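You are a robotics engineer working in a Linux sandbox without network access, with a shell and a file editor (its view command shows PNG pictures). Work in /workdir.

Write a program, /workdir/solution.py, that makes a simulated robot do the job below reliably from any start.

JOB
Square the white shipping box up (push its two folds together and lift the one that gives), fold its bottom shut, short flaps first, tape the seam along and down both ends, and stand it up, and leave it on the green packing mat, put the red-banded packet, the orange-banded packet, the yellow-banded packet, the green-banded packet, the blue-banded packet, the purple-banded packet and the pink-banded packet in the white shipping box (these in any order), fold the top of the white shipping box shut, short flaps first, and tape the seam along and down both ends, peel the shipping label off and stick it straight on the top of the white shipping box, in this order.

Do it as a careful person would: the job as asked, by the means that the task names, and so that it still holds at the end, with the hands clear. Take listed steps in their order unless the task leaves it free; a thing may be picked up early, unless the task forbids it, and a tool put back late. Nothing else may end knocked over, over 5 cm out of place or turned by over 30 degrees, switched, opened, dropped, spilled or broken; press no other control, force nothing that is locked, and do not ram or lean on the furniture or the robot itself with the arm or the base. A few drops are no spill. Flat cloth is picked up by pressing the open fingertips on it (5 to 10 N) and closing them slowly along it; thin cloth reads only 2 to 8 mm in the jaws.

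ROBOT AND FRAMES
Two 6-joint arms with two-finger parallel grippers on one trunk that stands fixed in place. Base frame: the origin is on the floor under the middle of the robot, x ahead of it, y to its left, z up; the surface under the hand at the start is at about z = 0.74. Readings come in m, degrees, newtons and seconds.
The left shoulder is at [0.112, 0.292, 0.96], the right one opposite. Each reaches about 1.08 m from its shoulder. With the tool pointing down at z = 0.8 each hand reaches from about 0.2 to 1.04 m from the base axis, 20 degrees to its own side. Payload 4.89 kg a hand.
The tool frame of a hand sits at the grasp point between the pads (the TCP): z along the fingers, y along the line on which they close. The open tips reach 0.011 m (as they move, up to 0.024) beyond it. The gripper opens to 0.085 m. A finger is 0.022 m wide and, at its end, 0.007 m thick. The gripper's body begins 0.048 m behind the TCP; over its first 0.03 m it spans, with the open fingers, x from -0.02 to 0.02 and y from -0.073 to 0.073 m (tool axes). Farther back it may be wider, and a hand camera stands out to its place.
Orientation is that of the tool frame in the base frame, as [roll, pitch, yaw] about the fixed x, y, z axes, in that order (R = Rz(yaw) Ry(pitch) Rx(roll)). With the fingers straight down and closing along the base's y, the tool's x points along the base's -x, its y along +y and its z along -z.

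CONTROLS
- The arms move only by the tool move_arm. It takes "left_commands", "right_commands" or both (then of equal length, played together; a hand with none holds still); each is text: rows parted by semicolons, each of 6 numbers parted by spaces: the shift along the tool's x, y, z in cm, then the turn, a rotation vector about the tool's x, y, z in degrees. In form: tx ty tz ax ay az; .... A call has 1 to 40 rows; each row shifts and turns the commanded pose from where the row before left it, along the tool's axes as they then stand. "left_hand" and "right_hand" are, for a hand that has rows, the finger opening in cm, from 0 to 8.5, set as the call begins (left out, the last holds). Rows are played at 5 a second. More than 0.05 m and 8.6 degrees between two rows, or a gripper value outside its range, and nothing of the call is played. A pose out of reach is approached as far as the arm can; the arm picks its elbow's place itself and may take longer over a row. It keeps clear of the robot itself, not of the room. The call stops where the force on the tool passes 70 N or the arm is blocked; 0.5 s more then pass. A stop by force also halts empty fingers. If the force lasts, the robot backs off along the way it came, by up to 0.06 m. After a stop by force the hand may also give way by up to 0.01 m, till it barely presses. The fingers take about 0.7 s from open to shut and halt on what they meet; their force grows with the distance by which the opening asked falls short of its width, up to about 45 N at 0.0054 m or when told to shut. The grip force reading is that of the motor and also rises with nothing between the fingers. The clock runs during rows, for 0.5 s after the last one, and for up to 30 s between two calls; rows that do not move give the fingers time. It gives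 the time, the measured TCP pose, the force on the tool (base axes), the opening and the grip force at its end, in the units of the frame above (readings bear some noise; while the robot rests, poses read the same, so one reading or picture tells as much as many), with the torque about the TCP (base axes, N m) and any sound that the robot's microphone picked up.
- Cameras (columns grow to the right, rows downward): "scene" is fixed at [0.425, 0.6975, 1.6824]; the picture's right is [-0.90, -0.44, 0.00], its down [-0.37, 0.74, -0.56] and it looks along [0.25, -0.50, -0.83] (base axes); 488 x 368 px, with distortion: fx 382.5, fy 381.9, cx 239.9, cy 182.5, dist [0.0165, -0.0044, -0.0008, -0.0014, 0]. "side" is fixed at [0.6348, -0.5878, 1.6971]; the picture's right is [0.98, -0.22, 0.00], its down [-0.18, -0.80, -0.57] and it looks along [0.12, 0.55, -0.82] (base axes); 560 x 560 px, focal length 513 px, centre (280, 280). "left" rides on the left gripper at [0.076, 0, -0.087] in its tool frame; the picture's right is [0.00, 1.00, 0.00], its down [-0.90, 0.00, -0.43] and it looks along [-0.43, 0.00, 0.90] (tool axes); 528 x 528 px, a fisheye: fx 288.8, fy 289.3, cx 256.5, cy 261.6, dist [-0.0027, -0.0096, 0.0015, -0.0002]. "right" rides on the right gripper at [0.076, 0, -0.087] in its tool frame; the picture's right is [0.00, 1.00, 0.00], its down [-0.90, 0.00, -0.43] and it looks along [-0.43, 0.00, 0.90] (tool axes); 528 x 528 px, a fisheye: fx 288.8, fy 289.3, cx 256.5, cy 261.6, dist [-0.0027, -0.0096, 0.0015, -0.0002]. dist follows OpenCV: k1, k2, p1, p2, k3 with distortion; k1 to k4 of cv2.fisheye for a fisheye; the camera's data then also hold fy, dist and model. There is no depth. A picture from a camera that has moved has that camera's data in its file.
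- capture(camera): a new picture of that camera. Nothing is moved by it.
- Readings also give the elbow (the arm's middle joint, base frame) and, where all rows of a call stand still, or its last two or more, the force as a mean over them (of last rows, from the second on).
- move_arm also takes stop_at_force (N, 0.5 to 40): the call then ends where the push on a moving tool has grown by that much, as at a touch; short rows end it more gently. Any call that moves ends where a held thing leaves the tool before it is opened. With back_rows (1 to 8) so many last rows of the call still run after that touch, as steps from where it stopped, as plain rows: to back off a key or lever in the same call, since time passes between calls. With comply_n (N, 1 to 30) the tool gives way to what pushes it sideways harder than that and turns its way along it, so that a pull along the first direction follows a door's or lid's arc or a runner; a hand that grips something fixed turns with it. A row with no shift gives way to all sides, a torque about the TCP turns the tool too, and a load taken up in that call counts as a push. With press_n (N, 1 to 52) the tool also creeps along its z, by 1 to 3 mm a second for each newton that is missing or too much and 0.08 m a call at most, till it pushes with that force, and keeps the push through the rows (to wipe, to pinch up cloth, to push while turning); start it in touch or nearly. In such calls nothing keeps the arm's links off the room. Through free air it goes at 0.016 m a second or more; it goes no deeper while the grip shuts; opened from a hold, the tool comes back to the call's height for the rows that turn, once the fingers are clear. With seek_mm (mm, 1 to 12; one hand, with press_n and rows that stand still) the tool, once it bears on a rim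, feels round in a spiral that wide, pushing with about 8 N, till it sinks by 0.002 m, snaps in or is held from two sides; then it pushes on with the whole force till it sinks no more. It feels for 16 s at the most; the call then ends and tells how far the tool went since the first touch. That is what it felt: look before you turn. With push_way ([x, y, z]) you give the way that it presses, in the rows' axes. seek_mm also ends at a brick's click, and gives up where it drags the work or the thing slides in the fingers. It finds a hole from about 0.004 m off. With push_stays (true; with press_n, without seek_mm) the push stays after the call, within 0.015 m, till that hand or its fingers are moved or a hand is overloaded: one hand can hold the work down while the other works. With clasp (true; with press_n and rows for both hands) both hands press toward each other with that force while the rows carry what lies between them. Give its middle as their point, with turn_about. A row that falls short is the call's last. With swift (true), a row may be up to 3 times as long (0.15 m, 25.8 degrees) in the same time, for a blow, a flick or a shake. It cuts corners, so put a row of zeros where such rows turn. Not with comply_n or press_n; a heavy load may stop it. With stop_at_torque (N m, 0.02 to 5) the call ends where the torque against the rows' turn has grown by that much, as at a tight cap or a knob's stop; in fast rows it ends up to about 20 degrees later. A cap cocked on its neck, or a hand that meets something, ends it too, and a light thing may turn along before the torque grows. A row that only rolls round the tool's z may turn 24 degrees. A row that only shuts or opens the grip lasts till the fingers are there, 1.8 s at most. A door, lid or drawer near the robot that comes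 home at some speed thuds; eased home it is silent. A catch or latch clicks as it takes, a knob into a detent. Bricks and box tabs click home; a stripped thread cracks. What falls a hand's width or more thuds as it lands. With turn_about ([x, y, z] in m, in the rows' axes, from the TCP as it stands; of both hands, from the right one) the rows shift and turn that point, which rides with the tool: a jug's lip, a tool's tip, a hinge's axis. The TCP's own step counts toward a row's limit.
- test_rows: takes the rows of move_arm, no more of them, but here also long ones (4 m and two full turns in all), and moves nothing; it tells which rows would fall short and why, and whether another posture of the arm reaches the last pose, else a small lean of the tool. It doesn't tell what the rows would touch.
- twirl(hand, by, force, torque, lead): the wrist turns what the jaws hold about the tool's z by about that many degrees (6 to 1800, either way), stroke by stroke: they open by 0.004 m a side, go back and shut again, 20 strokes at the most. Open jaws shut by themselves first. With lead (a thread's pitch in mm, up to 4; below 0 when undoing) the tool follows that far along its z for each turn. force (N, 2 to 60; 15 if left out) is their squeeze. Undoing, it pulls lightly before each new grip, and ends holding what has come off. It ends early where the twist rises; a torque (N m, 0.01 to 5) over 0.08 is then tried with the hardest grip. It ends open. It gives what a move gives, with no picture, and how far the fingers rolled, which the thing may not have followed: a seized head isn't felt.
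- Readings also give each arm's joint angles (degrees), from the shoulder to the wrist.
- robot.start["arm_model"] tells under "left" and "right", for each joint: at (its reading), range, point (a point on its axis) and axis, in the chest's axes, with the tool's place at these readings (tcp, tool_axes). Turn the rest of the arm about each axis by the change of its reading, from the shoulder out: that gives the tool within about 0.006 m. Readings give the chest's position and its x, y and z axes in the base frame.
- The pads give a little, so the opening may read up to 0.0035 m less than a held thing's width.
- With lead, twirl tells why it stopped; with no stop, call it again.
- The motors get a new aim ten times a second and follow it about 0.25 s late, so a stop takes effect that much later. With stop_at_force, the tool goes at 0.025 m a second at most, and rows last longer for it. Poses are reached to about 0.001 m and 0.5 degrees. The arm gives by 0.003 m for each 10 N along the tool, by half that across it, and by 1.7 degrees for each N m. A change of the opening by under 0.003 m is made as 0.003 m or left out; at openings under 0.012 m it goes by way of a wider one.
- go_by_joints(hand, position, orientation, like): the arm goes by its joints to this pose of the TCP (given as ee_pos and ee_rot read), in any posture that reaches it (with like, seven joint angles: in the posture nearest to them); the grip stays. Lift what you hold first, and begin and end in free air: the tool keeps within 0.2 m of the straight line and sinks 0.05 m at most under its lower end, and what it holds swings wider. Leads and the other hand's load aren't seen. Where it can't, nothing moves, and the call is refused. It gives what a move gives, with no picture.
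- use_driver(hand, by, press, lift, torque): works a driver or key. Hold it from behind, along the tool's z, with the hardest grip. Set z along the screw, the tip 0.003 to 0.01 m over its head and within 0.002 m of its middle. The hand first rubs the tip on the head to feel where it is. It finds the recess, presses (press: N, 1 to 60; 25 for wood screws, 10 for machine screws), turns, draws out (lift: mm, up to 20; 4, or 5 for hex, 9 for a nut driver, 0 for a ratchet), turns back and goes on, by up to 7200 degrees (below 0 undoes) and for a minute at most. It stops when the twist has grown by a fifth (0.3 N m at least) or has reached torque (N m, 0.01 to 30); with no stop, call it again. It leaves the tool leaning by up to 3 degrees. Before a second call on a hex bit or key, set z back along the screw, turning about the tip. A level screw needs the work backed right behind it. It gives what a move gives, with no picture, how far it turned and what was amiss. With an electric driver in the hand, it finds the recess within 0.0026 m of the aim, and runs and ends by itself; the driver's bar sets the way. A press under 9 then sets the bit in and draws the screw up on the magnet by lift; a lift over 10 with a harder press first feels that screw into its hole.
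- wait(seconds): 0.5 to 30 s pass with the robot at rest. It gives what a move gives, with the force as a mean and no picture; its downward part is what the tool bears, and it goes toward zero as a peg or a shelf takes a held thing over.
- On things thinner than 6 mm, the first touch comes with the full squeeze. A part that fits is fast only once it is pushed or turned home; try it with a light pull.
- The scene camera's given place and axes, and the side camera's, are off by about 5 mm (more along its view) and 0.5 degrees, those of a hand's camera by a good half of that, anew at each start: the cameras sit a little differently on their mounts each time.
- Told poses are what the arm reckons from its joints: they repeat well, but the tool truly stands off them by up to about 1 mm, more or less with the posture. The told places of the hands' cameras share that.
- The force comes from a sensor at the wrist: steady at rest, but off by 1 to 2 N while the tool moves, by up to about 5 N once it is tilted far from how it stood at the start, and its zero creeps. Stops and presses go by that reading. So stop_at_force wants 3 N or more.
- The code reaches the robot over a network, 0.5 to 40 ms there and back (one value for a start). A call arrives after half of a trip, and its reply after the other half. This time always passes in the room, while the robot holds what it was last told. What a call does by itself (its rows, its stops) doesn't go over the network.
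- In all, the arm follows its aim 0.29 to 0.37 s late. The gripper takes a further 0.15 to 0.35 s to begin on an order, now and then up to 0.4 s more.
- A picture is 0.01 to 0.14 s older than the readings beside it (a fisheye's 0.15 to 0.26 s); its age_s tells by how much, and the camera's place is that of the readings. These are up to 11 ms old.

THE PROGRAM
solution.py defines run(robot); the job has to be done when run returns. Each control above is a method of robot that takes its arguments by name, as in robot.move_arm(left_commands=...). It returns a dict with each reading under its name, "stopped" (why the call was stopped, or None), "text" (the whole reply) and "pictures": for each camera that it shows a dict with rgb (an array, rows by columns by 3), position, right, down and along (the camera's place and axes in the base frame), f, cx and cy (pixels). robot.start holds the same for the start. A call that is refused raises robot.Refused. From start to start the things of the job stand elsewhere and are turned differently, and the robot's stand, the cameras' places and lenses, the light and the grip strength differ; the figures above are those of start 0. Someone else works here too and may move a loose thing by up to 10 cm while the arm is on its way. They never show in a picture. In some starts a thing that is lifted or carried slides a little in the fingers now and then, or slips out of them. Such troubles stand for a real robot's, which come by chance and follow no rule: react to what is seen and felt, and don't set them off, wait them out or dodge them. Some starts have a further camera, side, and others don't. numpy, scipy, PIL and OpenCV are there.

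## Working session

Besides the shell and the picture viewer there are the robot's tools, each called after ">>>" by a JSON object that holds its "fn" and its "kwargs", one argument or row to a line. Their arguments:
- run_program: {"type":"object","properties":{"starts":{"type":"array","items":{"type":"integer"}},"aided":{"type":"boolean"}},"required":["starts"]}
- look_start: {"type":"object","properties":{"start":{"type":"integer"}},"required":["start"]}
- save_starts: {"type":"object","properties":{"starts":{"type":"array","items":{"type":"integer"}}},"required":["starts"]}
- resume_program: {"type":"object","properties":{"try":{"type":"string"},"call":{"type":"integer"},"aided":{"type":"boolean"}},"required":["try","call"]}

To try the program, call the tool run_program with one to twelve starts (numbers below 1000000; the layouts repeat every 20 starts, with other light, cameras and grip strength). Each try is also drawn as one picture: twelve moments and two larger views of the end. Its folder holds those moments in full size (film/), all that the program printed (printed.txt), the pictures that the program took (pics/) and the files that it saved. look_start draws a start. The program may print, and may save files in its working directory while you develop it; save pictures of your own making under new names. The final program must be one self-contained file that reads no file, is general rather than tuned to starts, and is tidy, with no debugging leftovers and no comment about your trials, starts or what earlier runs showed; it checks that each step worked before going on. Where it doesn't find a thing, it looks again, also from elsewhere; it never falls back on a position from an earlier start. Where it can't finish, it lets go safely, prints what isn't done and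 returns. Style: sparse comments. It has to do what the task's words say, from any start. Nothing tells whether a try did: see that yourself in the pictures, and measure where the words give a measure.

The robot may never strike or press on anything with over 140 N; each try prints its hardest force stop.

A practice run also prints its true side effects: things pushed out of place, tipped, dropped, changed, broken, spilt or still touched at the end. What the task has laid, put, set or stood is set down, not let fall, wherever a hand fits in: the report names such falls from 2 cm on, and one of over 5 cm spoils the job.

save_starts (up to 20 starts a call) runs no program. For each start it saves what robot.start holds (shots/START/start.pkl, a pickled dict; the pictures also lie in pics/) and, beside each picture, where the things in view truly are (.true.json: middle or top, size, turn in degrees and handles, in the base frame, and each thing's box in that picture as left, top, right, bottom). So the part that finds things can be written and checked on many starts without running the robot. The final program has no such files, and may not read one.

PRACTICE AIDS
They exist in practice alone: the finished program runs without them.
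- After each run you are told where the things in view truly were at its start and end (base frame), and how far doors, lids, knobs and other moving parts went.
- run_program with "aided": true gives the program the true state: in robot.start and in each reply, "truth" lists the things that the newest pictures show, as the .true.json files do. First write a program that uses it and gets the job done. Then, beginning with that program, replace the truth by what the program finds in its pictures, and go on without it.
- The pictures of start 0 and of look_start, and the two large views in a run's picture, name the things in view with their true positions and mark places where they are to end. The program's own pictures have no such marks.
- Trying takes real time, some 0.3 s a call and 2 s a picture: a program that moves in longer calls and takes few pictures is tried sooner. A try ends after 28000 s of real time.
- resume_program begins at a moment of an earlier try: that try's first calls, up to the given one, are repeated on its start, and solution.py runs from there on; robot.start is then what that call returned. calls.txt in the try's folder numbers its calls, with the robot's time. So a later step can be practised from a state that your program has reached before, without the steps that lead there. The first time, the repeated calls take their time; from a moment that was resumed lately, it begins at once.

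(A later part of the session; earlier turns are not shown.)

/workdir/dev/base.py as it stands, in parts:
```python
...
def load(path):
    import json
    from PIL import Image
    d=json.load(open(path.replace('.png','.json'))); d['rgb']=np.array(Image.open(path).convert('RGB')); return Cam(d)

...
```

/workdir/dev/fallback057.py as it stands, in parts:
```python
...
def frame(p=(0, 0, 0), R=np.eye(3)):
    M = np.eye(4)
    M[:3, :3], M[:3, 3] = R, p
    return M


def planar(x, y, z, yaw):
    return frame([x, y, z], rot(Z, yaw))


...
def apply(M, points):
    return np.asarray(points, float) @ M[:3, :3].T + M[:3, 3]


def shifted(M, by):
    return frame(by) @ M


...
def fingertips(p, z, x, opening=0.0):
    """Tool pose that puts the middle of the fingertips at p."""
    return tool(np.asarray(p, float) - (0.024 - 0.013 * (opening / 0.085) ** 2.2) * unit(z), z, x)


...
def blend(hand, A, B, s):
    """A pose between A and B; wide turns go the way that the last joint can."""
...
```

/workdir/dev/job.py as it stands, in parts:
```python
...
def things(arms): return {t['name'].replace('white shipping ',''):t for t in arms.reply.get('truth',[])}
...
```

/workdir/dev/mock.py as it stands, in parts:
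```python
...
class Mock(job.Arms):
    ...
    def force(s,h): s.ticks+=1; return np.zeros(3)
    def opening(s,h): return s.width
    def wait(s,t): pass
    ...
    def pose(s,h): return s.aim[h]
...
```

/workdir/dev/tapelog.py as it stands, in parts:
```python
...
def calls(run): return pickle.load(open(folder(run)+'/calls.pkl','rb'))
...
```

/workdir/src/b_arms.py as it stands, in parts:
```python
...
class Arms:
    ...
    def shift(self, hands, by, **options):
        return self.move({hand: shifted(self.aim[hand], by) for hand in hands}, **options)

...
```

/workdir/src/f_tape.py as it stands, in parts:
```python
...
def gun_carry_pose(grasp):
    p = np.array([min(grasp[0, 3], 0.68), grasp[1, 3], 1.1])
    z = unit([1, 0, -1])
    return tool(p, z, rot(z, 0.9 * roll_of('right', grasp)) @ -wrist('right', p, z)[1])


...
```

```bash
cd /workdir && python3 - <<'E'
import pickle,numpy as np
np.set_printoptions(precision=4,suppress=True,linewidth=200)
C=pickle.load(open('/workdir/runs/061_start119/calls.pkl','rb'))
for c in C:
    if 20<=c['n']<=36:
        print(c['n'],round(c['clock'],1),c['where'][-4:],'R',np.array(c['right_ee_pos']),np.array(c['right_wrist_force']),'L',np.array(c['left_ee_pos']),np.array(c['left_wrist_force']),c['stopped'])
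        g=c['truth'].get('box'); print('     ',g and (g['centre'],g['yaw']), c['box'] is not None and (c['box'][:3,3], np.degrees(np.arctan2(c['box'][1,0],c['box'][0,0]))))
E
```

```text
20 31.1 ['turn_to', 'travel', 'fly', 'move'] R [ 0.7126 -0.1832  1.0847] [ 0.7 -0.1 -0.3] L [0.712  0.0855 1.0845] [ 0.9  0.  -0.5] None
      ([0.733, 0.032, 0.742], -89.0) (array([ 0.7365, -0.049 ,  0.74  ]), np.float64(0.0))
23 37.4 ['square_up', 'travel', 'fly', 'move'] R [ 0.7383 -0.2846  0.8627] [-0.5  0.1  0.9] L [0.7371 0.1687 0.8628] [ 0.8 -0.5 -0.2] None
      ([0.733, 0.032, 0.742], -89.0) (array([ 0.7375, -0.0485,  0.74  ]), np.float64(0.0))
26 42.3 ['square_up', 'descend', 'lower', 'move'] R [ 0.7371 -0.2841  0.7768] [-0.2  0.2  0.8] L [0.7381 0.157  0.7766] [ 0.5  0.1 -0.1] None
      ([0.733, 0.032, 0.742], -89.0) (array([ 0.7375, -0.0485,  0.74  ]), np.float64(0.0))
27 44.1 ['<lambda>', 'square_up', 'go', 'move'] R [ 0.7371 -0.2839  0.7768] [-0.1  0.3  1. ] L [0.7375 0.1856 0.7756] [ 0.4 -0.1 -0.2] None
      ([0.733, 0.032, 0.742], -89.0) (array([ 0.7375, -0.0485,  0.74  ]), np.float64(0.0))
28 45.5 ['square_up', 'descend', 'lower', 'move'] R [ 0.7371 -0.2842  0.7704] [-0.1  0.5  0.9] L [0.7376 0.1857 0.7656] [ 0.5 -0.3  0.1] None
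      ([0.733, 0.032, 0.742], -89.0) (array([ 0.7375, -0.0485,  0.74  ]), np.float64(0.0))
29 47.1 ['attempt', '<lambda>', 'square_up', 'move'] R [ 0.7379 -0.2702  0.7716] [  0.2 -26.8  -0.2] L [0.7382 0.1729 0.7661] [ 0.1 25.9  0.5] None
      ([0.734, 0.037, 0.742], -89.0) (array([ 0.7375, -0.0485,  0.74  ]), np.float64(0.0))
30 51.6 ['attempt', '<lambda>', 'square_up', 'move'] R [ 0.7373 -0.1098  0.9356] [-5.3 -2.7 18.3] L [0.7368 0.1869 0.7653] [ 0.5  5.1 -2.6] None
      ([0.734, 0.035, 0.744], -89.0) (array([ 0.7375, -0.0485,  0.74  ]), np.float64(0.0))
31 53.7 ['<lambda>', 'square_up', 'go', 'move'] R [ 0.7374 -0.1097  0.9355] [-3.5 -2.6 19. ] L [0.737  0.3279 0.9619] [ 0.7 -0.3 -0.3] None
      ([0.734, 0.035, 0.742], -89.0) (array([ 0.7375, -0.0485,  0.74  ]), np.float64(0.0))
32 54.9 ['<lambda>', 'square_up', 'go', 'move'] R [ 0.7378 -0.0961  0.9304] [-0.3 -0.7  0.5] L [0.7369 0.3283 0.9618] [ 0.5 -0.8 -0.3] stopped in row 3 (right hand): the force on the tool passed its limit at 70 N (the readings are from after the stop); the commanded pose is now the measured one
      ([0.734, 0.052, 0.742], -89.0) (array([ 0.7375, -0.0485,  0.74  ]), np.float64(0.0))
33 57.5 ['attempt', 'attempt', 'back_off', 'move'] R [ 0.7377 -0.0989  1.0752] [-0.1  0.3  0.6] L [0.7366 0.3315 1.1062] [ 0.5 -0.6 -0.8] None
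      ([0.734, 0.089, 0.742], -89.0) (array([ 0.7375, -0.0485,  0.74  ]), np.float64(0.0))
34 62.5 ['turn_to', 'travel', 'fly', 'move'] R [ 0.7134 -0.079   1.1529] [-0.4  1.1  0.6] L [0.7121 0.1689 1.153 ] [ 0.9  0.2 -0.6] None
      ([0.734, 0.089, 0.742], -89.0) (array([ 0.7375, -0.0485,  0.74  ]), np.float64(0.0))
```

```bash
cd /workdir && cat > solution.py <<'E'
import sys; sys.path.insert(0,'/workdir/dev')
from job import *
def run(robot):
    arms=Arms(robot)
    r=robot.capture(camera='right'); 
    def show(tag):
        t=[t for t in arms.reply.get('truth',[]) if t['name']=='blue tape gun']
        P=arms.pose('right')
        print(tag,round(arms.reply['clock'],1),P[:3,3].round(3),np.round(arms.force('right'),1),np.round(arms.reply['right_torque'],2),arms.opening('right'),arms.reply['right_grip_force'],t and (t[0]['centre'],t[0]['yaw'],t[0]['tilt'],(apply(inv(P),t[0]['centre'])*1000).round()))
    show('start')
    grasp=arms.aim['right']
    rows=arms.rows({'right':[shifted(grasp,0.12*Z),gun_carry_pose(grasp)]},0.025,7.5)
    print(len(rows))
    for i,row in enumerate(rows):
        try: arms.go('right',row['right'],step=0.03,carrying=True)
        except Trouble as e: print(e, arms.reply['text'][-300:]); show(i); break
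        show(i)
    for k in range(3):
        arms.wait(1); robot.capture(camera='right'); show('w')
E
```

```text
(no output)
```

>>> {"fn": "resume_program", "kwargs": {
  "try": "061_start118",
  "call": 110,
  "aided": true
}}

```text
start 118: the program ran to its end; ended at 267 s after 17 calls; force stops 0; side effects: pc gun on the floor; picture: runs/062_start118/film.png
truly, at the start (base frame, m): white shipping box middle [0.628, 0.161, 0.742], turned -77.0 degrees; green packing mat top [0.698, 0.1, 0.74], turned 90.0 degrees; red-banded packet middle [0.696, 0.409, 0.75], turned -76.0 degrees; white shipping box inside top [0.585, 0.151, 0.828], turned -77.0 degrees; orange-banded packet middle [0.592, 0.36, 0.75], turned 149.0 degrees; yellow-banded packet middle [0.811, 0.599, 0.75], turned -73.0 degrees; green-banded packet middle [0.877, 0.443, 0.75], turned 119.0 degrees; blue-banded packet middle [0.666, 0.627, 0.75], turned 9.0 degrees; purple-banded packet middle [0.594, 0.482, 0.75], turned 117.0 degrees; pink-banded packet middle [0.764, 0.506, 0.75], turned 4.0 degrees; shipping label middle [0.669, -0.412, 0.815], turned -119.0 degrees; white shipping box back bottom flap middle [0.576, -0.026, 0.752], turned to 0.0 degrees (shut 90.0, open 0.0); white shipping box back wall middle [0.668, -0.004, 0.752], turned to 178.0 degrees (shut 90.0, open 0.0); white shipping box front bottom flap middle [0.537, 0.139, 0.742], turned to 0.0 degrees (shut 90.0, open 0.0); white shipping box left bottom flap middle [0.531, 0.184, 0.749], turned to 0.0 degrees (shut 90.0, open 0.0); white shipping box back top flap middle [0.759, 0.017, 0.752], turned to 0.0 degrees (shut 90.0, open 0.0)
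truly, at the end (base frame, m): white shipping box middle [0.579, -0.041, 0.876], turned -34.0 degrees; green packing mat top [0.698, 0.1, 0.74], turned 90.0 degrees; red-banded packet middle [0.696, 0.409, 0.75], turned -76.0 degrees; white shipping box inside top [0.628, 0.031, 0.921], turned -34.0 degrees; orange-banded packet middle [0.584, 0.377, 0.75], turned 158.0 degrees; yellow-banded packet middle [0.811, 0.599, 0.75], turned -73.0 degrees; green-banded packet middle [0.877, 0.443, 0.75], turned 119.0 degrees; blue-banded packet middle [0.666, 0.627, 0.75], turned 9.0 degrees; purple-banded packet middle [0.594, 0.482, 0.75], turned 117.0 degrees; pink-banded packet middle [0.764, 0.506, 0.75], turned 4.0 degrees; shipping label middle [0.669, -0.412, 0.815], turned -119.0 degrees; white shipping box front bottom flap middle [0.598, -0.013, 0.955], turned to 50.5 degrees (shut 90.0, open 0.0); white shipping box right bottom flap middle [0.703, -0.019, 0.923], turned to 89.7 degrees (shut 90.0, open 0.0); white shipping box right wall middle [0.738, -0.043, 0.876], turned to 88.8 degrees (shut 90.0, open 0.0); label feeder middle [0.689, -0.424, 0.777], turned -119.0 degrees; white shipping box right top flap middle [0.738, -0.043, 0.787], turned to 0.0 degrees (shut 90.0, open 0.0)
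truly, parts that move: white shipping box back bottom flap turns from 90 (shut) to 0 (open) degrees: 0 at the start, 0 to 86.5 on the way, 50.4 at the end; white shipping box back wall turns from 90 (shut) to 0 (open) degrees: 178 at the start, 45 to 178 on the way, 91.2 at the end; white shipping box front bottom flap turns from 90 (shut) to 0 (open) degrees: 0 at the start, 0 to 86.7 on the way, 50.5 at the end; white shipping box left bottom flap turns from 90 (shut) to 0 (open) degrees: 0 at the start, 0 to 144.9 on the way, 88.2 at the end; white shipping box back top flap turns from 90 (shut) to 0 (open) degrees: 0 at the start, 0 to 0.4 on the way, 0.4 at the end; white shipping box left top flap turns from 90 (shut) to 0 (open) degrees: 0 at the start, 0 to 0 on the way, -0 at the end; white shipping box front top flap turns from 90 (shut) to 0 (open) degrees: 0 at the start, 0 to 0.7 on the way, 0.7 at the end; white shipping box left wall turns from 90 (shut) to 0 (open) degrees: 2 at the start, 2 to 135 on the way, 88.8 at the end
start 254.1 [ 0.65  -0.249  0.77 ] [-2.2  0.6  3. ] [ 0.03 -0.27 -0.01] 0.0221 20.5 ([0.686, -0.225, 0.769], 11.0, 0, array([ 34., -17.,  21.]))
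14
0 255.0 [ 0.65  -0.25   0.792] [-1.4 -0.6 -5.8] [-0.02 -0.03  0.  ] 0.0221 20.7 ([0.686, -0.225, 0.79], 11.0, 1, array([ 33., -17.,  22.]))
1 255.8 [ 0.651 -0.25   0.816] [-1.1 -0.5 -6. ] [-0.03  0.01  0.01] 0.0221 20.9 ([0.687, -0.225, 0.814], 11.0, 2, array([ 34., -17.,  22.]))
2 256.6 [ 0.651 -0.249  0.84 ] [-1.2 -0.4 -6. ] [-0.05  0.01  0.  ] 0.0221 20.8 ([0.687, -0.224, 0.838], 11.0, 1, array([ 34., -18.,  22.]))
3 257.4 [ 0.651 -0.25   0.865] [-1.3 -0.3 -6. ] [-0.05 -0.02 -0.02] 0.0221 21.0 ([0.687, -0.225, 0.862], 11.0, 2, array([ 33., -18.,  23.]))
4 258.3 [ 0.65  -0.249  0.889] [-1.3 -0.6 -5.7] [-0.03  0.01  0.  ] 0.0221 21.1 ([0.687, -0.224, 0.886], 11.0, 2, array([ 34., -18.,  23.]))
5 259.1 [ 0.651 -0.25   0.912] [-1.1 -0.7 -6.1] [-0.04  0.    0.  ] 0.0221 20.8 ([0.686, -0.224, 0.91], 12.0, 2, array([ 34., -17.,  22.]))
6 259.9 [ 0.651 -0.25   0.935] [-1.2 -0.4 -6.1] [-0.07 -0.03  0.  ] 0.0221 20.6 ([0.686, -0.223, 0.933], 14.0, 4, array([ 34., -17.,  23.]))
7 260.7 [ 0.651 -0.25   0.959] [-1.3 -0.6 -6.1] [-0.05 -0.03  0.03] 0.0221 21.1 ([0.686, -0.223, 0.957], 15.0, 7, array([ 34., -17.,  23.]))
8 261.6 [ 0.651 -0.249  0.981] [-1.2 -0.7 -5.7] [-0.06  0.    0.02] 0.0221 20.8 ([0.686, -0.221, 0.98], 16.0, 9, array([ 35., -17.,  23.]))
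the load slipped out of the fingers 9, 1.38]
right joints allow a turn about the tool's z of: [10.0, -330.0]
chest position: [0.0001, 0.0001, 0.9599]
chest axes: [[1.0, 0.0, 0.0], [0.0, 1.0, 0.0001], [0.0, -0.0001, 1.0]]
heard: thud
stopped in row 1 (right hand): the held thing left the tool; the commanded pose is now the measured one
9 262.6 [ 0.651 -0.249  1.006] [-1.5 -0.6 -1.9] [ 0.09 -0.3   0.03] 0.0 15.7 ([0.468, -0.247, 0.756], 148.0, 83, array([-280., -101.,   84.]))
w 264.1 [ 0.651 -0.249  1.006] [-1.4 -0.7 -1.7] [ 0.1  -0.27  0.04] 0.0 16.3 []
w 265.6 [ 0.651 -0.249  1.006] [-1.5 -0.7 -1.6] [ 0.1  -0.28  0.04] 0.0 15.8 []
w 267.2 [ 0.651 -0.249  1.006] [-1.4 -0.6 -1.6] [ 0.09 -0.28  0.04] 0.0 15.9 []
```

```bash
cd /workdir && cat > solution.py <<'E'
import sys; sys.path.insert(0,'/workdir/dev')
from job import *
def run(robot):
    arms=Arms(robot)
    r=robot.capture(camera='right'); 
    def show(tag):
        t=[t for t in arms.reply.get('truth',[]) if t['name']=='blue tape gun']
        P=arms.pose('right')
        print(tag,round(arms.reply['clock'],1),P[:3,3].round(3),np.round(arms.force('right'),1),np.round(arms.reply['right_torque'],2),arms.opening('right'),arms.reply['right_grip_force'],t and (t[0]['centre'],t[0]['yaw'],t[0]['tilt'],(apply(inv(P),t[0]['centre'])*1000).round()))
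    show('start')
    for i,dz in enumerate([0.1,0.08]+[0.01]*12):
        try: arms.shift(['right'],dz*Z,step=0.03,carrying=True)
        except Trouble as e: print(e, arms.reply['text'][-120:]); show(i); break
        show(i)
    for k in range(3):
        robot.capture(camera='side') if 'side' in robot.start['pictures'] else robot.capture(camera='scene'); arms.wait(0.5);  show('w')
E
```

```text
(no output)
```

>>> {"fn": "resume_program", "kwargs": {
  "try": "061_start118",
  "call": 110,
  "aided": true
}}

```text
start 118: the program ran to its end; ended at 270 s after 21 calls; force stops 0; side effects: pc gun is still touched; picture: runs/063_start118/film.png
truly, at the start (base frame, m): white shipping box middle [0.628, 0.161, 0.742], turned -77.0 degrees; green packing mat top [0.698, 0.1, 0.74], turned 90.0 degrees; red-banded packet middle [0.696, 0.409, 0.75], turned -76.0 degrees; white shipping box inside top [0.585, 0.151, 0.828], turned -77.0 degrees; orange-banded packet middle [0.592, 0.36, 0.75], turned 149.0 degrees; yellow-banded packet middle [0.811, 0.599, 0.75], turned -73.0 degrees; green-banded packet middle [0.877, 0.443, 0.75], turned 119.0 degrees; blue-banded packet middle [0.666, 0.627, 0.75], turned 9.0 degrees; purple-banded packet middle [0.594, 0.482, 0.75], turned 117.0 degrees; pink-banded packet middle [0.764, 0.506, 0.75], turned 4.0 degrees; shipping label middle [0.669, -0.412, 0.815], turned -119.0 degrees; white shipping box back bottom flap middle [0.576, -0.026, 0.752], turned to 0.0 degrees (shut 90.0, open 0.0); white shipping box back wall middle [0.668, -0.004, 0.752], turned to 178.0 degrees (shut 90.0, open 0.0); white shipping box front bottom flap middle [0.537, 0.139, 0.742], turned to 0.0 degrees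 (shut 90.0, open 0.0); white shipping box left bottom flap middle [0.531, 0.184, 0.749], turned to 0.0 degrees (shut 90.0, open 0.0); white shipping box back top flap middle [0.759, 0.017, 0.752], turned to 0.0 degrees (shut 90.0, open 0.0)
truly, at the end (base frame, m): white shipping box middle [0.579, -0.041, 0.876], turned -34.0 degrees; green packing mat top [0.698, 0.1, 0.74], turned 90.0 degrees; red-banded packet middle [0.696, 0.409, 0.75], turned -76.0 degrees; white shipping box inside top [0.628, 0.031, 0.921], turned -34.0 degrees; orange-banded packet middle [0.584, 0.377, 0.75], turned 158.0 degrees; yellow-banded packet middle [0.811, 0.599, 0.75], turned -73.0 degrees; green-banded packet middle [0.877, 0.443, 0.75], turned 119.0 degrees; blue-banded packet middle [0.666, 0.627, 0.75], turned 9.0 degrees; purple-banded packet middle [0.594, 0.482, 0.75], turned 117.0 degrees; pink-banded packet middle [0.764, 0.506, 0.75], turned 4.0 degrees; shipping label middle [0.669, -0.412, 0.815], turned -119.0 degrees; blue tape gun middle [0.687, -0.225, 1.066], turned 11.0 degrees; white shipping box front bottom flap middle [0.598, -0.013, 0.955], turned to 50.5 degrees (shut 90.0, open 0.0); white shipping box right bottom flap middle [0.703, -0.019, 0.923], turned to 89.7 degrees (shut 90.0, open 0.0); white shipping box right wall middle [0.738, -0.043, 0.876], turned to 88.8 degrees (shut 90.0, open 0.0); label feeder middle [0.689, -0.424, 0.777], turned -119.0 degrees
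truly, parts that move: white shipping box back bottom flap turns from 90 (shut) to 0 (open) degrees: 0 at the start, 0 to 50.4 on the way, 50.4 at the end; white shipping box back wall turns from 90 (shut) to 0 (open) degrees: 178 at the start, 178 to 178 on the way, 178 at the end; white shipping box front bottom flap turns from 90 (shut) to 0 (open) degrees: 0 at the start, 0 to 50.5 on the way, 50.5 at the end; white shipping box left bottom flap turns from 90 (shut) to 0 (open) degrees: 0 at the start, 0 to 0 on the way, 0 at the end; white shipping box back top flap turns from 90 (shut) to 0 (open) degrees: 0 at the start, 0 to 0 on the way, 0 at the end; white shipping box front top flap turns from 90 (shut) to 0 (open) degrees: 0.7 at the start, 0.7 to 0.7 on the way, 0.7 at the end; white shipping box right top flap turns from 90 (shut) to 0 (open) degrees: 0 at the start, 0 to 0 on the way, 0 at the end; white shipping box right wall turns from 90 (shut) to 0 (open) degrees: 88.8 at the start, 88.8 to 88.8 on the way, 88.8 at the end
.6  3. ] [ 0.03 -0.27 -0.01] 0.0221 20.5 ([0.686, -0.225, 0.769], 11.0, 0, array([ 34., -17.,  21.]))
0 255.6 [ 0.65  -0.25   0.868] [-1.1 -0.5 -5.9] [-0.03  0.04  0.  ] 0.0221 20.7 ([0.687, -0.225, 0.866], 11.0, 2, array([ 34., -17.,  22.]))
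1 256.8 [ 0.651 -0.249  0.949] [-1.1 -0.7 -6.1] [-0.02  0.    0.01] 0.0221 20.9 ([0.687, -0.224, 0.946], 11.0, 2, array([ 34., -18.,  22.]))
2 257.6 [ 0.651 -0.249  0.958] [-1.4 -0.3 -6.1] [-0.06 -0.03 -0.02] 0.0221 20.8 ([0.687, -0.224, 0.956], 11.0, 2, array([ 34., -18.,  22.]))
3 258.4 [ 0.651 -0.249  0.969] [-0.8 -0.7 -6.1] [0.01 0.04 0.01] 0.0221 21.0 ([0.688, -0.224, 0.966], 11.0, 2, array([ 34., -18.,  23.]))
4 259.2 [ 0.651 -0.249  0.978] [-1.4 -0.3 -6.1] [-0.07 -0.01 -0.03] 0.0221 21.1 ([0.687, -0.225, 0.976], 11.0, 2, array([ 33., -17.,  22.]))
5 260.1 [ 0.651 -0.25   0.989] [-1.2 -0.3 -6.1] [-0.06 -0.01 -0.01] 0.0221 21.0 ([0.687, -0.225, 0.986], 11.0, 2, array([ 33., -17.,  23.]))
6 260.9 [ 0.652 -0.25   0.999] [-1.5 -0.5 -6. ] [-0.03 -0.06  0.01] 0.0221 20.7 ([0.688, -0.225, 0.996], 11.0, 2, array([ 34., -17.,  23.]))
7 261.7 [ 0.651 -0.25   1.009] [-1.3 -0.4 -6.1] [-0.03 -0.03 -0.03] 0.0221 21.0 ([0.688, -0.225, 1.006], 11.0, 2, array([ 34., -17.,  23.]))
8 262.6 [ 0.65  -0.249  1.018] [-1.2 -0.6 -5.9] [-0.03  0.    0.01] 0.0221 20.3 ([0.687, -0.224, 1.015], 11.0, 2, array([ 33., -18.,  23.]))
9 263.4 [ 0.651 -0.249  1.029] [-1.3 -0.5 -5.9] [-0.03  0.    0.  ] 0.0221 21.0 ([0.688, -0.225, 1.026], 11.0, 2, array([ 34., -17.,  23.]))
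10 264.2 [ 0.651 -0.25   1.039] [-1.4 -0.4 -6.1] [-0.05 -0.05 -0.01] 0.0221 21.2 ([0.688, -0.225, 1.036], 11.0, 3, array([ 34., -17.,  23.]))
11 265.0 [ 0.651 -0.25   1.049] [-1.3 -0.5 -5.7] [-0.04  0.02  0.  ] 0.0221 20.6 ([0.687, -0.225, 1.046], 11.0, 3, array([ 33., -17.,  23.]))
12 265.9 [ 0.651 -0.25   1.059] [-1.1 -0.6 -5.9] [-0.03  0.    0.01] 0.0221 20.8 ([0.688, -0.225, 1.056], 11.0, 3, array([ 34., -18.,  23.]))
13 266.7 [ 0.651 -0.25   1.069] [-1.2 -0.3 -6.2] [-0.05 -0.02  0.  ] 0.0221 20.7 ([0.687, -0.225, 1.066], 11.0, 3, array([ 34., -18.,  23.]))
w 267.7 [ 0.651 -0.25   1.069] [-1.4 -0.3 -6. ] [-0.06 -0.04 -0.01] 0.0221 20.6 ([0.687, -0.225, 1.066], 11.0, 3, array([ 34., -18.,  23.]))
w 268.7 [ 0.651 -0.25   1.069] [-1.3 -0.2 -6. ] [-0.07 -0.01 -0.01] 0.0221 20.6 ([0.687, -0.225, 1.066], 11.0, 3, array([ 34., -18.,  23.]))
w 269.8 [ 0.651 -0.25   1.069] [-1.3 -0.2 -6.1] [-0.06 -0.03 -0.01] 0.0221 21.3 ([0.687, -0.225, 1.066], 11.0, 3, array([ 34., -18.,  23.]))
```

```bash
cd /workdir; cat > solution.py <<'E'
import sys; sys.path.insert(0,'/workdir/dev')
from job import *
def run(robot):
    arms=Arms(robot)
    r=robot.capture(camera='right'); 
    def show(tag):
        t=[t for t in arms.reply.get('truth',[]) if t['name']=='blue tape gun']
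        P=arms.pose('right')
        print(tag,round(arms.reply['clock'],1),P[:3,3].round(3),np.round(arms.force('right'),1),arms.opening('right'),t and (t[0]['centre'],t[0]['yaw'],t[0]['tilt'],(apply(inv(P),t[0]['centre'])*1000).round().tolist()))
    grasp=arms.aim['right']
    goal=gun_carry_pose(grasp)
    arms.shift(['right'],0.07*Z,step=0.025,carrying=True); show('up')
    A=arms.aim['right']; B=frame(A[:3,3],goal[:3,:3])
    for i in range(1,13):
        try: arms.go('right',blend('right',A,B,i/12),carrying=True)
        except Trouble as e: print(e, arms.reply['text'][-120:]); show(i); break
        show(i)
    else:
      for i in range(13):
        try: arms.shift(['right'],0.02*Z,carrying=True)
        except Trouble as e: print(e, arms.reply['text'][-120:]); show(i); break
        if i%3==0: show(i)
E
```

```text
(no output)
```

>>> {"fn": "resume_program", "kwargs": {
  "try": "061_start118",
  "call": 110,
  "aided": true
}}

```text
start 118: the program ran to its end; ended at 276 s after 27 calls; force stops 0; side effects: pc gun is still touched; picture: runs/064_start118/film.png
truly, at the start (base frame, m): white shipping box middle [0.628, 0.161, 0.742], turned -77.0 degrees; green packing mat top [0.698, 0.1, 0.74], turned 90.0 degrees; red-banded packet middle [0.696, 0.409, 0.75], turned -76.0 degrees; white shipping box inside top [0.585, 0.151, 0.828], turned -77.0 degrees; orange-banded packet middle [0.592, 0.36, 0.75], turned 149.0 degrees; yellow-banded packet middle [0.811, 0.599, 0.75], turned -73.0 degrees; green-banded packet middle [0.877, 0.443, 0.75], turned 119.0 degrees; blue-banded packet middle [0.666, 0.627, 0.75], turned 9.0 degrees; purple-banded packet middle [0.594, 0.482, 0.75], turned 117.0 degrees; pink-banded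 packet middle [0.764, 0.506, 0.75], turned 4.0 degrees; shipping label middle [0.669, -0.412, 0.815], turned -119.0 degrees; white shipping box back bottom flap middle [0.576, -0.026, 0.752], turned to 0.0 degrees (shut 90.0, open 0.0); white shipping box back wall middle [0.668, -0.004, 0.752], turned to 178.0 degrees (shut 90.0, open 0.0); white shipping box front bottom flap middle [0.537, 0.139, 0.742], turned to 0.0 degrees (shut 90.0, open 0.0); white shipping box left bottom flap middle [0.531, 0.184, 0.749], turned to 0.0 degrees (shut 90.0, open 0.0); white shipping box back top flap middle [0.759, 0.017, 0.752], turned to 0.0 degrees (shut 90.0, open 0.0)
truly, at the end (base frame, m): white shipping box middle [0.579, -0.041, 0.876], turned -34.0 degrees; green packing mat top [0.698, 0.1, 0.74], turned 90.0 degrees; red-banded packet middle [0.696, 0.409, 0.75], turned -76.0 degrees; white shipping box inside top [0.628, 0.031, 0.921], turned -34.0 degrees; orange-banded packet middle [0.584, 0.377, 0.75], turned 158.0 degrees; yellow-banded packet middle [0.811, 0.599, 0.75], turned -73.0 degrees; green-banded packet middle [0.877, 0.443, 0.75], turned 119.0 degrees; blue-banded packet middle [0.666, 0.627, 0.75], turned 9.0 degrees; purple-banded packet middle [0.594, 0.482, 0.75], turned 117.0 degrees; pink-banded packet middle [0.764, 0.506, 0.75], turned 4.0 degrees; shipping label middle [0.669, -0.412, 0.815], turned -119.0 degrees; blue tape gun middle [0.683, -0.216, 1.097], turned 25.0 degrees; white shipping box front bottom flap middle [0.598, -0.013, 0.955], turned to 50.5 degrees (shut 90.0, open 0.0); white shipping box right bottom flap middle [0.703, -0.019, 0.923], turned to 89.7 degrees (shut 90.0, open 0.0); white shipping box right wall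 middle [0.738, -0.043, 0.876], turned to 88.8 degrees (shut 90.0, open 0.0); white shipping box back bottom flap middle [0.66, 0.074, 0.955], turned to 50.4 degrees (shut 90.0, open 0.0)
truly, parts that move: white shipping box back bottom flap turns from 90 (shut) to 0 (open) degrees: 0 at the start, 0 to 50.4 on the way, 50.4 at the end; white shipping box back wall turns from 90 (shut) to 0 (open) degrees: 178 at the start, 178 to 178 on the way, 178 at the end; white shipping box front bottom flap turns from 90 (shut) to 0 (open) degrees: 0 at the start, 0 to 50.5 on the way, 50.5 at the end; white shipping box left bottom flap turns from 90 (shut) to 0 (open) degrees: 0 at the start, 0 to 0 on the way, 0 at the end; white shipping box back top flap turns from 90 (shut) to 0 (open) degrees: 0 at the start, 0 to 0 on the way, 0 at the end; white shipping box front top flap turns from 90 (shut) to 0 (open) degrees: 0.7 at the start, 0.7 to 0.7 on the way, 0.7 at the end; white shipping box right top flap turns from 90 (shut) to 0 (open) degrees: 0 at the start, 0 to 0 on the way, 0 at the end; white shipping box right wall turns from 90 (shut) to 0 (open) degrees: 88.8 at the start, 88.8 to 88.8 on the way, 88.8 at the end
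up 255.4 [ 0.651 -0.25   0.839] [-1.2 -0.3 -5.5] 0.0221 ([0.687, -0.225, 0.837], 11.0, 1, [34.0, -18.0, 21.0])
1 256.2 [ 0.651 -0.249  0.839] [-1.3 -0.8 -5.9] 0.0221 ([0.687, -0.224, 0.837], 12.0, 2, [34.0, -17.0, 22.0])
2 257.0 [ 0.651 -0.249  0.839] [-1.5 -0.7 -5.7] 0.0221 ([0.687, -0.223, 0.837], 13.0, 3, [34.0, -18.0, 23.0])
3 257.8 [ 0.651 -0.25   0.839] [-1.  -0.5 -5.9] 0.0221 ([0.686, -0.223, 0.837], 14.0, 5, [33.0, -17.0, 22.0])
4 258.6 [ 0.651 -0.25   0.839] [-1.3 -0.5 -5.6] 0.0221 ([0.686, -0.223, 0.837], 15.0, 7, [34.0, -17.0, 22.0])
5 259.5 [ 0.651 -0.249  0.839] [-1.4 -0.7 -5.5] 0.0221 ([0.686, -0.222, 0.837], 16.0, 9, [34.0, -17.0, 23.0])
6 260.3 [ 0.651 -0.249  0.839] [-1.3 -0.7 -6. ] 0.0221 ([0.685, -0.221, 0.838], 17.0, 11, [34.0, -17.0, 22.0])
7 261.1 [ 0.651 -0.25   0.839] [-1.1 -1.1 -5.9] 0.0221 ([0.685, -0.221, 0.838], 18.0, 13, [34.0, -17.0, 22.0])
8 261.9 [ 0.651 -0.25   0.839] [-1.4 -0.6 -5.8] 0.0221 ([0.684, -0.22, 0.838], 19.0, 14, [34.0, -18.0, 22.0])
9 262.8 [ 0.651 -0.25   0.838] [-1.4 -0.4 -5.8] 0.0221 ([0.683, -0.22, 0.837], 21.0, 16, [33.0, -17.0, 23.0])
10 263.6 [ 0.651 -0.25   0.839] [-1.3 -0.6 -6. ] 0.0221 ([0.683, -0.219, 0.838], 22.0, 18, [34.0, -18.0, 23.0])
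11 264.5 [ 0.651 -0.25   0.839] [-1.3 -1.1 -6. ] 0.0221 ([0.682, -0.219, 0.838], 23.0, 20, [33.0, -17.0, 22.0])
12 265.3 [ 0.651 -0.249  0.838] [-1.6 -0.5 -6.3] 0.0221 ([0.682, -0.218, 0.837], 25.0, 22, [34.0, -17.0, 23.0])
0 266.1 [ 0.651 -0.25   0.859] [-1.3 -0.8 -6.3] 0.0221 ([0.682, -0.218, 0.858], 25.0, 22, [34.0, -17.0, 22.0])
3 268.6 [ 0.651 -0.25   0.918] [-1.4 -0.8 -6.5] 0.0221 ([0.682, -0.218, 0.917], 25.0, 22, [34.0, -18.0, 23.0])
6 271.1 [ 0.651 -0.249  0.978] [-1.5 -0.8 -6.9] 0.0221 ([0.682, -0.217, 0.977], 25.0, 22, [34.0, -17.0, 23.0])
9 273.5 [ 0.652 -0.248  1.038] [-2.  -1.1 -6.8] 0.0221 ([0.683, -0.217, 1.037], 25.0, 22, [34.0, -17.0, 23.0])
12 276.0 [ 0.652 -0.248  1.098] [-1.2 -0.4 -6.6] 0.0221 ([0.683, -0.216, 1.097], 25.0, 22, [34.0, -18.0, 23.0])
```

```bash
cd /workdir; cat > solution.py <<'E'
import sys; sys.path.insert(0,'/workdir/dev')
from job import *
def run(robot):
    arms=Arms(robot)
    flat=planar(0.7375,-0.0485,0.74,0)
    def fold(hand, y, height, lean):
        inward = -SIDE[hand]
        z, face = np.array([0, inward * sin(lean), -cos(lean)]), np.array([0, inward * cos(lean), sin(lean)])
        return flat @ fingertips(np.array([0, y, height]) - 0.007 * face, z, -X)
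    def right(angle, push, inset):
        arm = 0.17 - inset
        return fold('right', -0.045 - arm * cos(angle) + push, np.interp(angle, [10, 50], [0.0025, 0.004]) + arm * sin(angle), 10)
    robot.capture(camera='scene'); robot.capture(camera='right')
    def show(tag):
        th=things(arms)
        print(tag,arms.pose('right')[:3,3].round(4),np.round(arms.force('right'),1),np.round(arms.reply['right_torque'],2),[(n,t['now']) for n,t in th.items() if 'wall' in n and 'now' in t],th.get('box',{}).get('centre'))
    show('start')
    for a in (91,94,97,100,103,106,110,115,120,128):
        try: arms.go('right',right(a,0,0.011),step=0.012)
        except Trouble as e: print(e); show(a); break
        show(a)
        if a in(94,100): robot.capture(camera='right'); robot.capture(camera='scene')
E
```

```text
(no output)
```

>>> {"fn": "resume_program", "kwargs": {
  "try": "061_start119",
  "call": 31,
  "aided": true
}}

```text
start 119: the program ran to its end; ended at 58 s after 8 calls; force stops 1, the hardest at 70 N; side effects: parcel right is still touched; picture: runs/065_start119/film.png
truly, at the start (base frame, m): white shipping box middle [0.735, 0.046, 0.742], turned -93.0 degrees; green packing mat top [0.798, -0.05, 0.74], turned 90.0 degrees; red-banded packet middle [0.688, 0.263, 0.75], turned 124.0 degrees; white shipping box inside top [0.69, 0.049, 0.828], turned -93.0 degrees; orange-banded packet middle [0.819, 0.235, 0.75], turned 8.0 degrees; yellow-banded packet middle [1.019, 0.257, 0.75], turned 19.0 degrees; green-banded packet middle [0.923, 0.215, 0.75], turned -82.0 degrees; blue-banded packet middle [0.696, 0.428, 0.75], turned -161.0 degrees; purple-banded packet middle [0.844, 0.363, 0.75], turned -127.0 degrees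; pink-banded packet middle [1.005, 0.343, 0.75], turned -7.0 degrees; shipping label middle [0.838, -0.566, 0.815], turned -89.0 degrees; white shipping box back bottom flap middle [0.631, -0.118, 0.752], turned to 0.0 degrees (shut 90.0, open 0.0); white shipping box right bottom flap middle [0.632, -0.163, 0.745], turned to -0.0 degrees (shut 90.0, open 0.0); white shipping box back wall middle [0.724, -0.123, 0.752], turned to 178.0 degrees (shut 90.0, open 0.0); white shipping box right wall middle [0.722, -0.169, 0.745], turned to 2.0 degrees (shut 90.0, open 0.0); white shipping box right top flap middle [0.811, -0.174, 0.745], turned to -0.0 degrees (shut 90.0, open 0.0)
truly, at the end (base frame, m): white shipping box middle [0.735, 0.043, 0.742], turned -89.0 degrees; green packing mat top [0.798, -0.05, 0.74], turned 90.0 degrees; red-banded packet middle [0.688, 0.263, 0.75], turned 124.0 degrees; white shipping box inside top [0.69, 0.042, 0.828], turned -89.0 degrees; orange-banded packet middle [0.819, 0.235, 0.75], turned 8.0 degrees; yellow-banded packet middle [1.019, 0.257, 0.75], turned 19.0 degrees; green-banded packet middle [0.923, 0.215, 0.75], turned -82.0 degrees; blue-banded packet middle [0.696, 0.428, 0.75], turned -161.0 degrees; purple-banded packet middle [0.844, 0.363, 0.75], turned -127.0 degrees; pink-banded packet middle [1.005, 0.343, 0.75], turned -7.0 degrees; shipping label middle [0.838, -0.566, 0.815], turned -89.0 degrees; white shipping box right wall middle [0.738, -0.075, 0.828], turned to 98.9 degrees (shut 90.0, open 0.0); white shipping box right top flap middle [0.828, -0.073, 0.828], turned to -0.0 degrees (shut 90.0, open 0.0); white shipping box right bottom flap middle [0.648, -0.077, 0.828], turned to -0.0 degrees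 (shut 90.0, open 0.0); white shipping box back wall middle [0.734, 0.07, 0.913], turned to 81.1 degrees (shut 90.0, open 0.0); white shipping box back top flap middle [0.828, 0.072, 0.913], turned to 0.0 degrees (shut 90.0, open 0.0)
truly, parts that move: white shipping box back bottom flap turns from 90 (shut) to 0 (open) degrees: 0 at the start, 0 to 0 on the way, 0 at the end; white shipping box right bottom flap turns from 90 (shut) to 0 (open) degrees: -0 at the start, -0 to -0 on the way, -0 at the end; white shipping box back wall turns from 90 (shut) to 0 (open) degrees: 178 at the start, 81.1 to 178 on the way, 81.1 at the end; white shipping box right wall turns from 90 (shut) to 0 (open) degrees: 2 at the start, 2 to 98.9 on the way, 98.9 at the end; white shipping box right top flap turns from 90 (shut) to 0 (open) degrees: -0 at the start, -0 to -0 on the way, -0 at the end; white shipping box left wall turns from 90 (shut) to 0 (open) degrees: 2 at the start, 2 to 89.2 on the way, 89.2 at the end; white shipping box left bottom flap turns from 90 (shut) to 0 (open) degrees: 0 at the start, 0 to 0 on the way, 0 at the end; white shipping box back top flap turns from 90 (shut) to 0 (open) degrees: 0 at the start, 0 to 0 on the way, 0 at the end
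start [ 0.7374 -0.1098  0.9354] [-3.5 -2.6 19. ] [0.15 0.09 0.07] [('box right wall', 88.3), ('box back wall', 91.7)] [0.734, 0.035, 0.742]
91 [ 0.7371 -0.1015  0.9342] [-7.8 -1.2 34.7] [0.25 0.16 0.15] [('box right wall', 91.1), ('box back wall', 88.9)] [0.734, 0.035, 0.742]
94 [ 0.7376 -0.0921  0.9327] [-5.2  1.2 31.5] [0.48 0.26 0.07] [('box right wall', 95.2), ('box back wall', 84.8)] [0.734, 0.036, 0.742]
97 [ 0.7374 -0.0831  0.9315] [-6.4  3.  30.6] [0.47 0.24 0.04] [('box right wall', 98.2), ('box back wall', 81.8)] [0.734, 0.035, 0.742]
stopped in row 1 (right hand): the force on the tool passed its limit at 70 N (the readings are from after the stop); the commanded pose is now the measured one
100 [ 0.7384 -0.0798  0.9283] [-0.6 -0.7  3.1] [ 0.1  -0.03 -0.04] [('box right wall', 98.9), ('box back wall', 81.1)] [0.735, 0.043, 0.742]
```

```bash
cd /workdir && sed -i 's/right(a,0,0.011)/right(a,0,0.008)/; /if a in(94,100)/d' solution.py && python3 - <<'E'
import pickle,numpy as np,glob
np.set_printoptions(precision=4,suppress=True,linewidth=200)
for f in sorted(glob.glob('/workdir/runs/06[01]_*/calls.pkl')+glob.glob('/workdir/runs/058_*/calls.pkl')):
    C=[c for c in pickle.load(open(f,'rb')) if 'square_up' in c['where']]
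    print(f.split('/')[-2],' | '.join('%s y%.0f'%(np.round(c['right_wrist_force']).astype(int),1000*(c['truth']['box']['centre'][1]-c['box'][1,3]-0.085) if 'box' in c['truth'] else 999) for c in C[4:11]))
E
```

```text
058_start107 [ 1 -2 14] y2 | [-1 -1  2] y13 | [ 0 -1  1] y14 | [ 0 -1  1] y15 | [ 0 -1  1] y15 | [0 0 0] y18 | [0 0 1] y18
058_start114 [ 2 -3 16] y-2 | [ 0 -1  1] y10 | [ 0 -1  1] y10 | [-1 -1  2] y11 | [ 0 -1  1] y11 | [ 0 -1  0] y14 | [ 0 -1  0] y14
058_start117 [ 3 -3 16] y-2 | [ 0 -1  1] y18 | [-1 -1  1] y19 | [-1 -1  0] y19 | [-1  0  0] y19 | [-1  0  0] y23 | [0 0 0] y23
058_start119 [-2 -2 16] y-0 | [0 0 2] y13 | [ 0 -1  1] y14 | [0 0 2] y15 | [0 0 2] y15 | [0 0 0] y18 | [0 1 1] y18
061_start101 [  2 -30   0] y-1 | [ 5 -3 15] y-3 | [ 5 -2 16] y-2 | [ 0 -2  1] y11 | [0 0 1] y11 | [ 0 -1  2] y12 | [0 0 1] y12
061_start107 [  1 -25   1] y0 | [ 3 -3 12] y-2 | [ 2 -2 12] y-2 | [ 0 -1  2] y18 | [ 0 -1  2] y18 | [1 0 2] y19 | [0 0 2] y19
061_start108 [  0 -31   1] y0 | [ 2 -3 17] y-1 | [ 2 -2 17] y-1 | [ 0 -1  1] y8 | [0 0 0] y9 | [ 1 -1  1] y9 | [1 0 0] y9
061_start111 [ -1 -29   0] y1 | [ 1 -4 16] y-1 | [ 1 -3 16] y-1 | [ 0 -2  1] y13 | [ 0 -2  1] y14 | [ 0 -2  0] y16 | [-1 -2  0] y16
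061_start114 [  2 -30   1] y0 | [ 1 -3 14] y-1 | [ 1 -2 14] y-1 | [-1 -1  0] y9 | [0 0 1] y9 | [-1 -1  1] y10 | [ 0 -1  1] y10
061_start117 [  1 -28   1] y0 | [ 0 -3 16] y0 | [ 0 -2 16] y0 | [ 0 -1  2] y13 | [0 0 1] y13 | [ 0 -1  1] y14 | [ 0 -1  1] y14
061_start118 [  2 -28   0] y-1 | [ 4 -2 14] y-3 | [ 0 -1  5] y9 | [ 0 -1  1] y16 | [ 0 -1  1] y16 | [-1  0  1] y17 | [0 0 1] y17
061_start119 [  0 -27   0] y0 | [-5 -3 18] y-2 | [-4 -3 19] y-2 | [ 0 -1  0] y15 | [0 0 1] y-6 | [-1  0  1] y-6 | [0 0 1] y-6
```

>>> {"fn": "resume_program", "kwargs": {
  "try": "061_start119",
  "call": 31,
  "aided": true
}}

```text
start 119: the program ran to its end; ended at 63 s after 12 calls; force stops 0; side effects: parcel right is still touched; picture: runs/066_start119/film.png
truly, at the start (base frame, m): white shipping box middle [0.735, 0.046, 0.742], turned -93.0 degrees; green packing mat top [0.798, -0.05, 0.74], turned 90.0 degrees; red-banded packet middle [0.688, 0.263, 0.75], turned 124.0 degrees; white shipping box inside top [0.69, 0.049, 0.828], turned -93.0 degrees; orange-banded packet middle [0.819, 0.235, 0.75], turned 8.0 degrees; yellow-banded packet middle [1.019, 0.257, 0.75], turned 19.0 degrees; green-banded packet middle [0.923, 0.215, 0.75], turned -82.0 degrees; blue-banded packet middle [0.696, 0.428, 0.75], turned -161.0 degrees; purple-banded packet middle [0.844, 0.363, 0.75], turned -127.0 degrees; pink-banded packet middle [1.005, 0.343, 0.75], turned -7.0 degrees; shipping label middle [0.838, -0.566, 0.815], turned -89.0 degrees; white shipping box back bottom flap middle [0.631, -0.118, 0.752], turned to 0.0 degrees (shut 90.0, open 0.0); white shipping box right bottom flap middle [0.632, -0.163, 0.745], turned to -0.0 degrees (shut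 90.0, open 0.0); white shipping box back wall middle [0.724, -0.123, 0.752], turned to 178.0 degrees (shut 90.0, open 0.0); white shipping box right wall middle [0.722, -0.169, 0.745], turned to 2.0 degrees (shut 90.0, open 0.0); white shipping box right top flap middle [0.811, -0.174, 0.745], turned to -0.0 degrees (shut 90.0, open 0.0)
truly, at the end (base frame, m): white shipping box middle [0.734, 0.071, 0.742], turned -89.0 degrees; green packing mat top [0.798, -0.05, 0.74], turned 90.0 degrees; red-banded packet middle [0.688, 0.263, 0.75], turned 124.0 degrees; orange-banded packet middle [0.819, 0.235, 0.75], turned 8.0 degrees; yellow-banded packet middle [1.019, 0.257, 0.75], turned 19.0 degrees; green-banded packet middle [0.923, 0.215, 0.75], turned -82.0 degrees; blue-banded packet middle [0.696, 0.428, 0.75], turned -161.0 degrees; purple-banded packet middle [0.844, 0.363, 0.75], turned -127.0 degrees; pink-banded packet middle [1.005, 0.343, 0.75], turned -7.0 degrees; shipping label middle [0.838, -0.566, 0.815], turned -89.0 degrees; white shipping box right wall middle [0.736, -0.018, 0.818], turned to 119.6 degrees (shut 90.0, open 0.0); white shipping box right top flap middle [0.826, -0.017, 0.818], turned to -0.0 degrees (shut 90.0, open 0.0); white shipping box right bottom flap middle [0.646, -0.02, 0.818], turned to -0.0 degrees (shut 90.0, open 0.0); white shipping box back wall middle [0.733, 0.155, 0.893], turned to 60.4 degrees (shut 90.0, open 0.0); white shipping box left wall middle [0.732, 0.245, 0.817], turned to 119.6 degrees (shut 90.0, open 0.0); white shipping box front top flap middle [0.828, 0.072, 0.742], turned to 0.1 degrees (shut 90.0, open 0.0)
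truly, parts that move: white shipping box back bottom flap turns from 90 (shut) to 0 (open) degrees: 0 at the start, 0 to 0 on the way, 0 at the end; white shipping box right bottom flap turns from 90 (shut) to 0 (open) degrees: -0 at the start, -0 to -0 on the way, -0 at the end; white shipping box back wall turns from 90 (shut) to 0 (open) degrees: 178 at the start, 60.4 to 178 on the way, 60.4 at the end; white shipping box right wall turns from 90 (shut) to 0 (open) degrees: 2 at the start, 2 to 119.6 on the way, 119.6 at the end; white shipping box right top flap turns from 90 (shut) to 0 (open) degrees: -0 at the start, -0 to -0 on the way, -0 at the end; white shipping box back top flap turns from 90 (shut) to 0 (open) degrees: 0 at the start, 0 to 0 on the way, 0 at the end; white shipping box left wall turns from 90 (shut) to 0 (open) degrees: 88.3 at the start, 88.3 to 119.6 on the way, 119.6 at the end; white shipping box front top flap turns from 90 (shut) to 0 (open) degrees: 0.1 at the start, 0.1 to 0.1 on the way, 0.1 at the end
start [ 0.7374 -0.1098  0.9354] [-3.5 -2.6 19. ] [0.15 0.09 0.07] [('box right wall', 88.3), ('box back wall', 91.7), ('box left wall', 88.3)] [0.734, 0.035, 0.742]
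91 [ 0.7371 -0.1011  0.9342] [-6.2 -0.5 28.7] [0.14 0.15 0.1 ] [('box right wall', 91.3), ('box back wall', 88.7), ('box left wall', 91.3)] [0.734, 0.035, 0.742]
94 [ 0.7374 -0.0931  0.934 ] [-4.5  0.  28.4] [0.23 0.33 0.14] [('box right wall', 94.1), ('box back wall', 85.9), ('box left wall', 94.1)] [0.734, 0.035, 0.742]
97 [ 0.7372 -0.0833  0.9294] [-4.8  1.8 21.7] [0.2  0.24 0.01] [('box right wall', 98.2), ('box back wall', 81.8), ('box left wall', 98.2)] [0.734, 0.036, 0.742]
100 [ 0.737  -0.0754  0.9281] [-6.6  3.  21.3] [ 0.18  0.12 -0.02] [('box right wall', 100.9), ('box back wall', 79.1), ('box left wall', 100.9)] [0.734, 0.036, 0.742]
103 [ 0.7371 -0.0663  0.9261] [-5.1  3.3 21.2] [0.32 0.21 0.03] [('box right wall', 104.2), ('box back wall', 75.8), ('box left wall', 104.2)] [0.734, 0.036, 0.742]
106 [ 0.7373 -0.0577  0.9234] [-3.9  4.1 20.5] [ 0.32  0.12 -0.02] [('box right wall', 107.5), ('box back wall', 72.5), ('box left wall', 107.5)] [0.734, 0.036, 0.742]
110 [ 0.7381 -0.0493  0.9095] [ 0.7 -0.1  1.4] [-0.08  0.06 -0.01] [('box right wall', 109.1), ('box back wall', 70.9), ('box left wall', 109.1)] [0.734, 0.046, 0.742]
115 [ 0.7379 -0.0363  0.9041] [-0.4 -0.7  1.8] [-0.02 -0.05 -0.03] [('box right wall', 110.9), ('box back wall', 69.1), ('box left wall', 110.9)] [0.734, 0.055, 0.742]
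120 [ 0.7377 -0.0238  0.8976] [ 0.4 -0.6  0.8] [ 0.03  0.04 -0.02] [('box right wall', 112.4), ('box back wall', 67.6), ('box left wall', 112.4)] [0.734, 0.066, 0.742]
128 [ 0.7383 -0.0052  0.8843] [ 0.6 -0.9  0.6] [ 0.06  0.06 -0.01] [('box right wall', 119.6), ('box back wall', 60.4), ('box left wall', 119.6)] [0.734, 0.071, 0.742]
```

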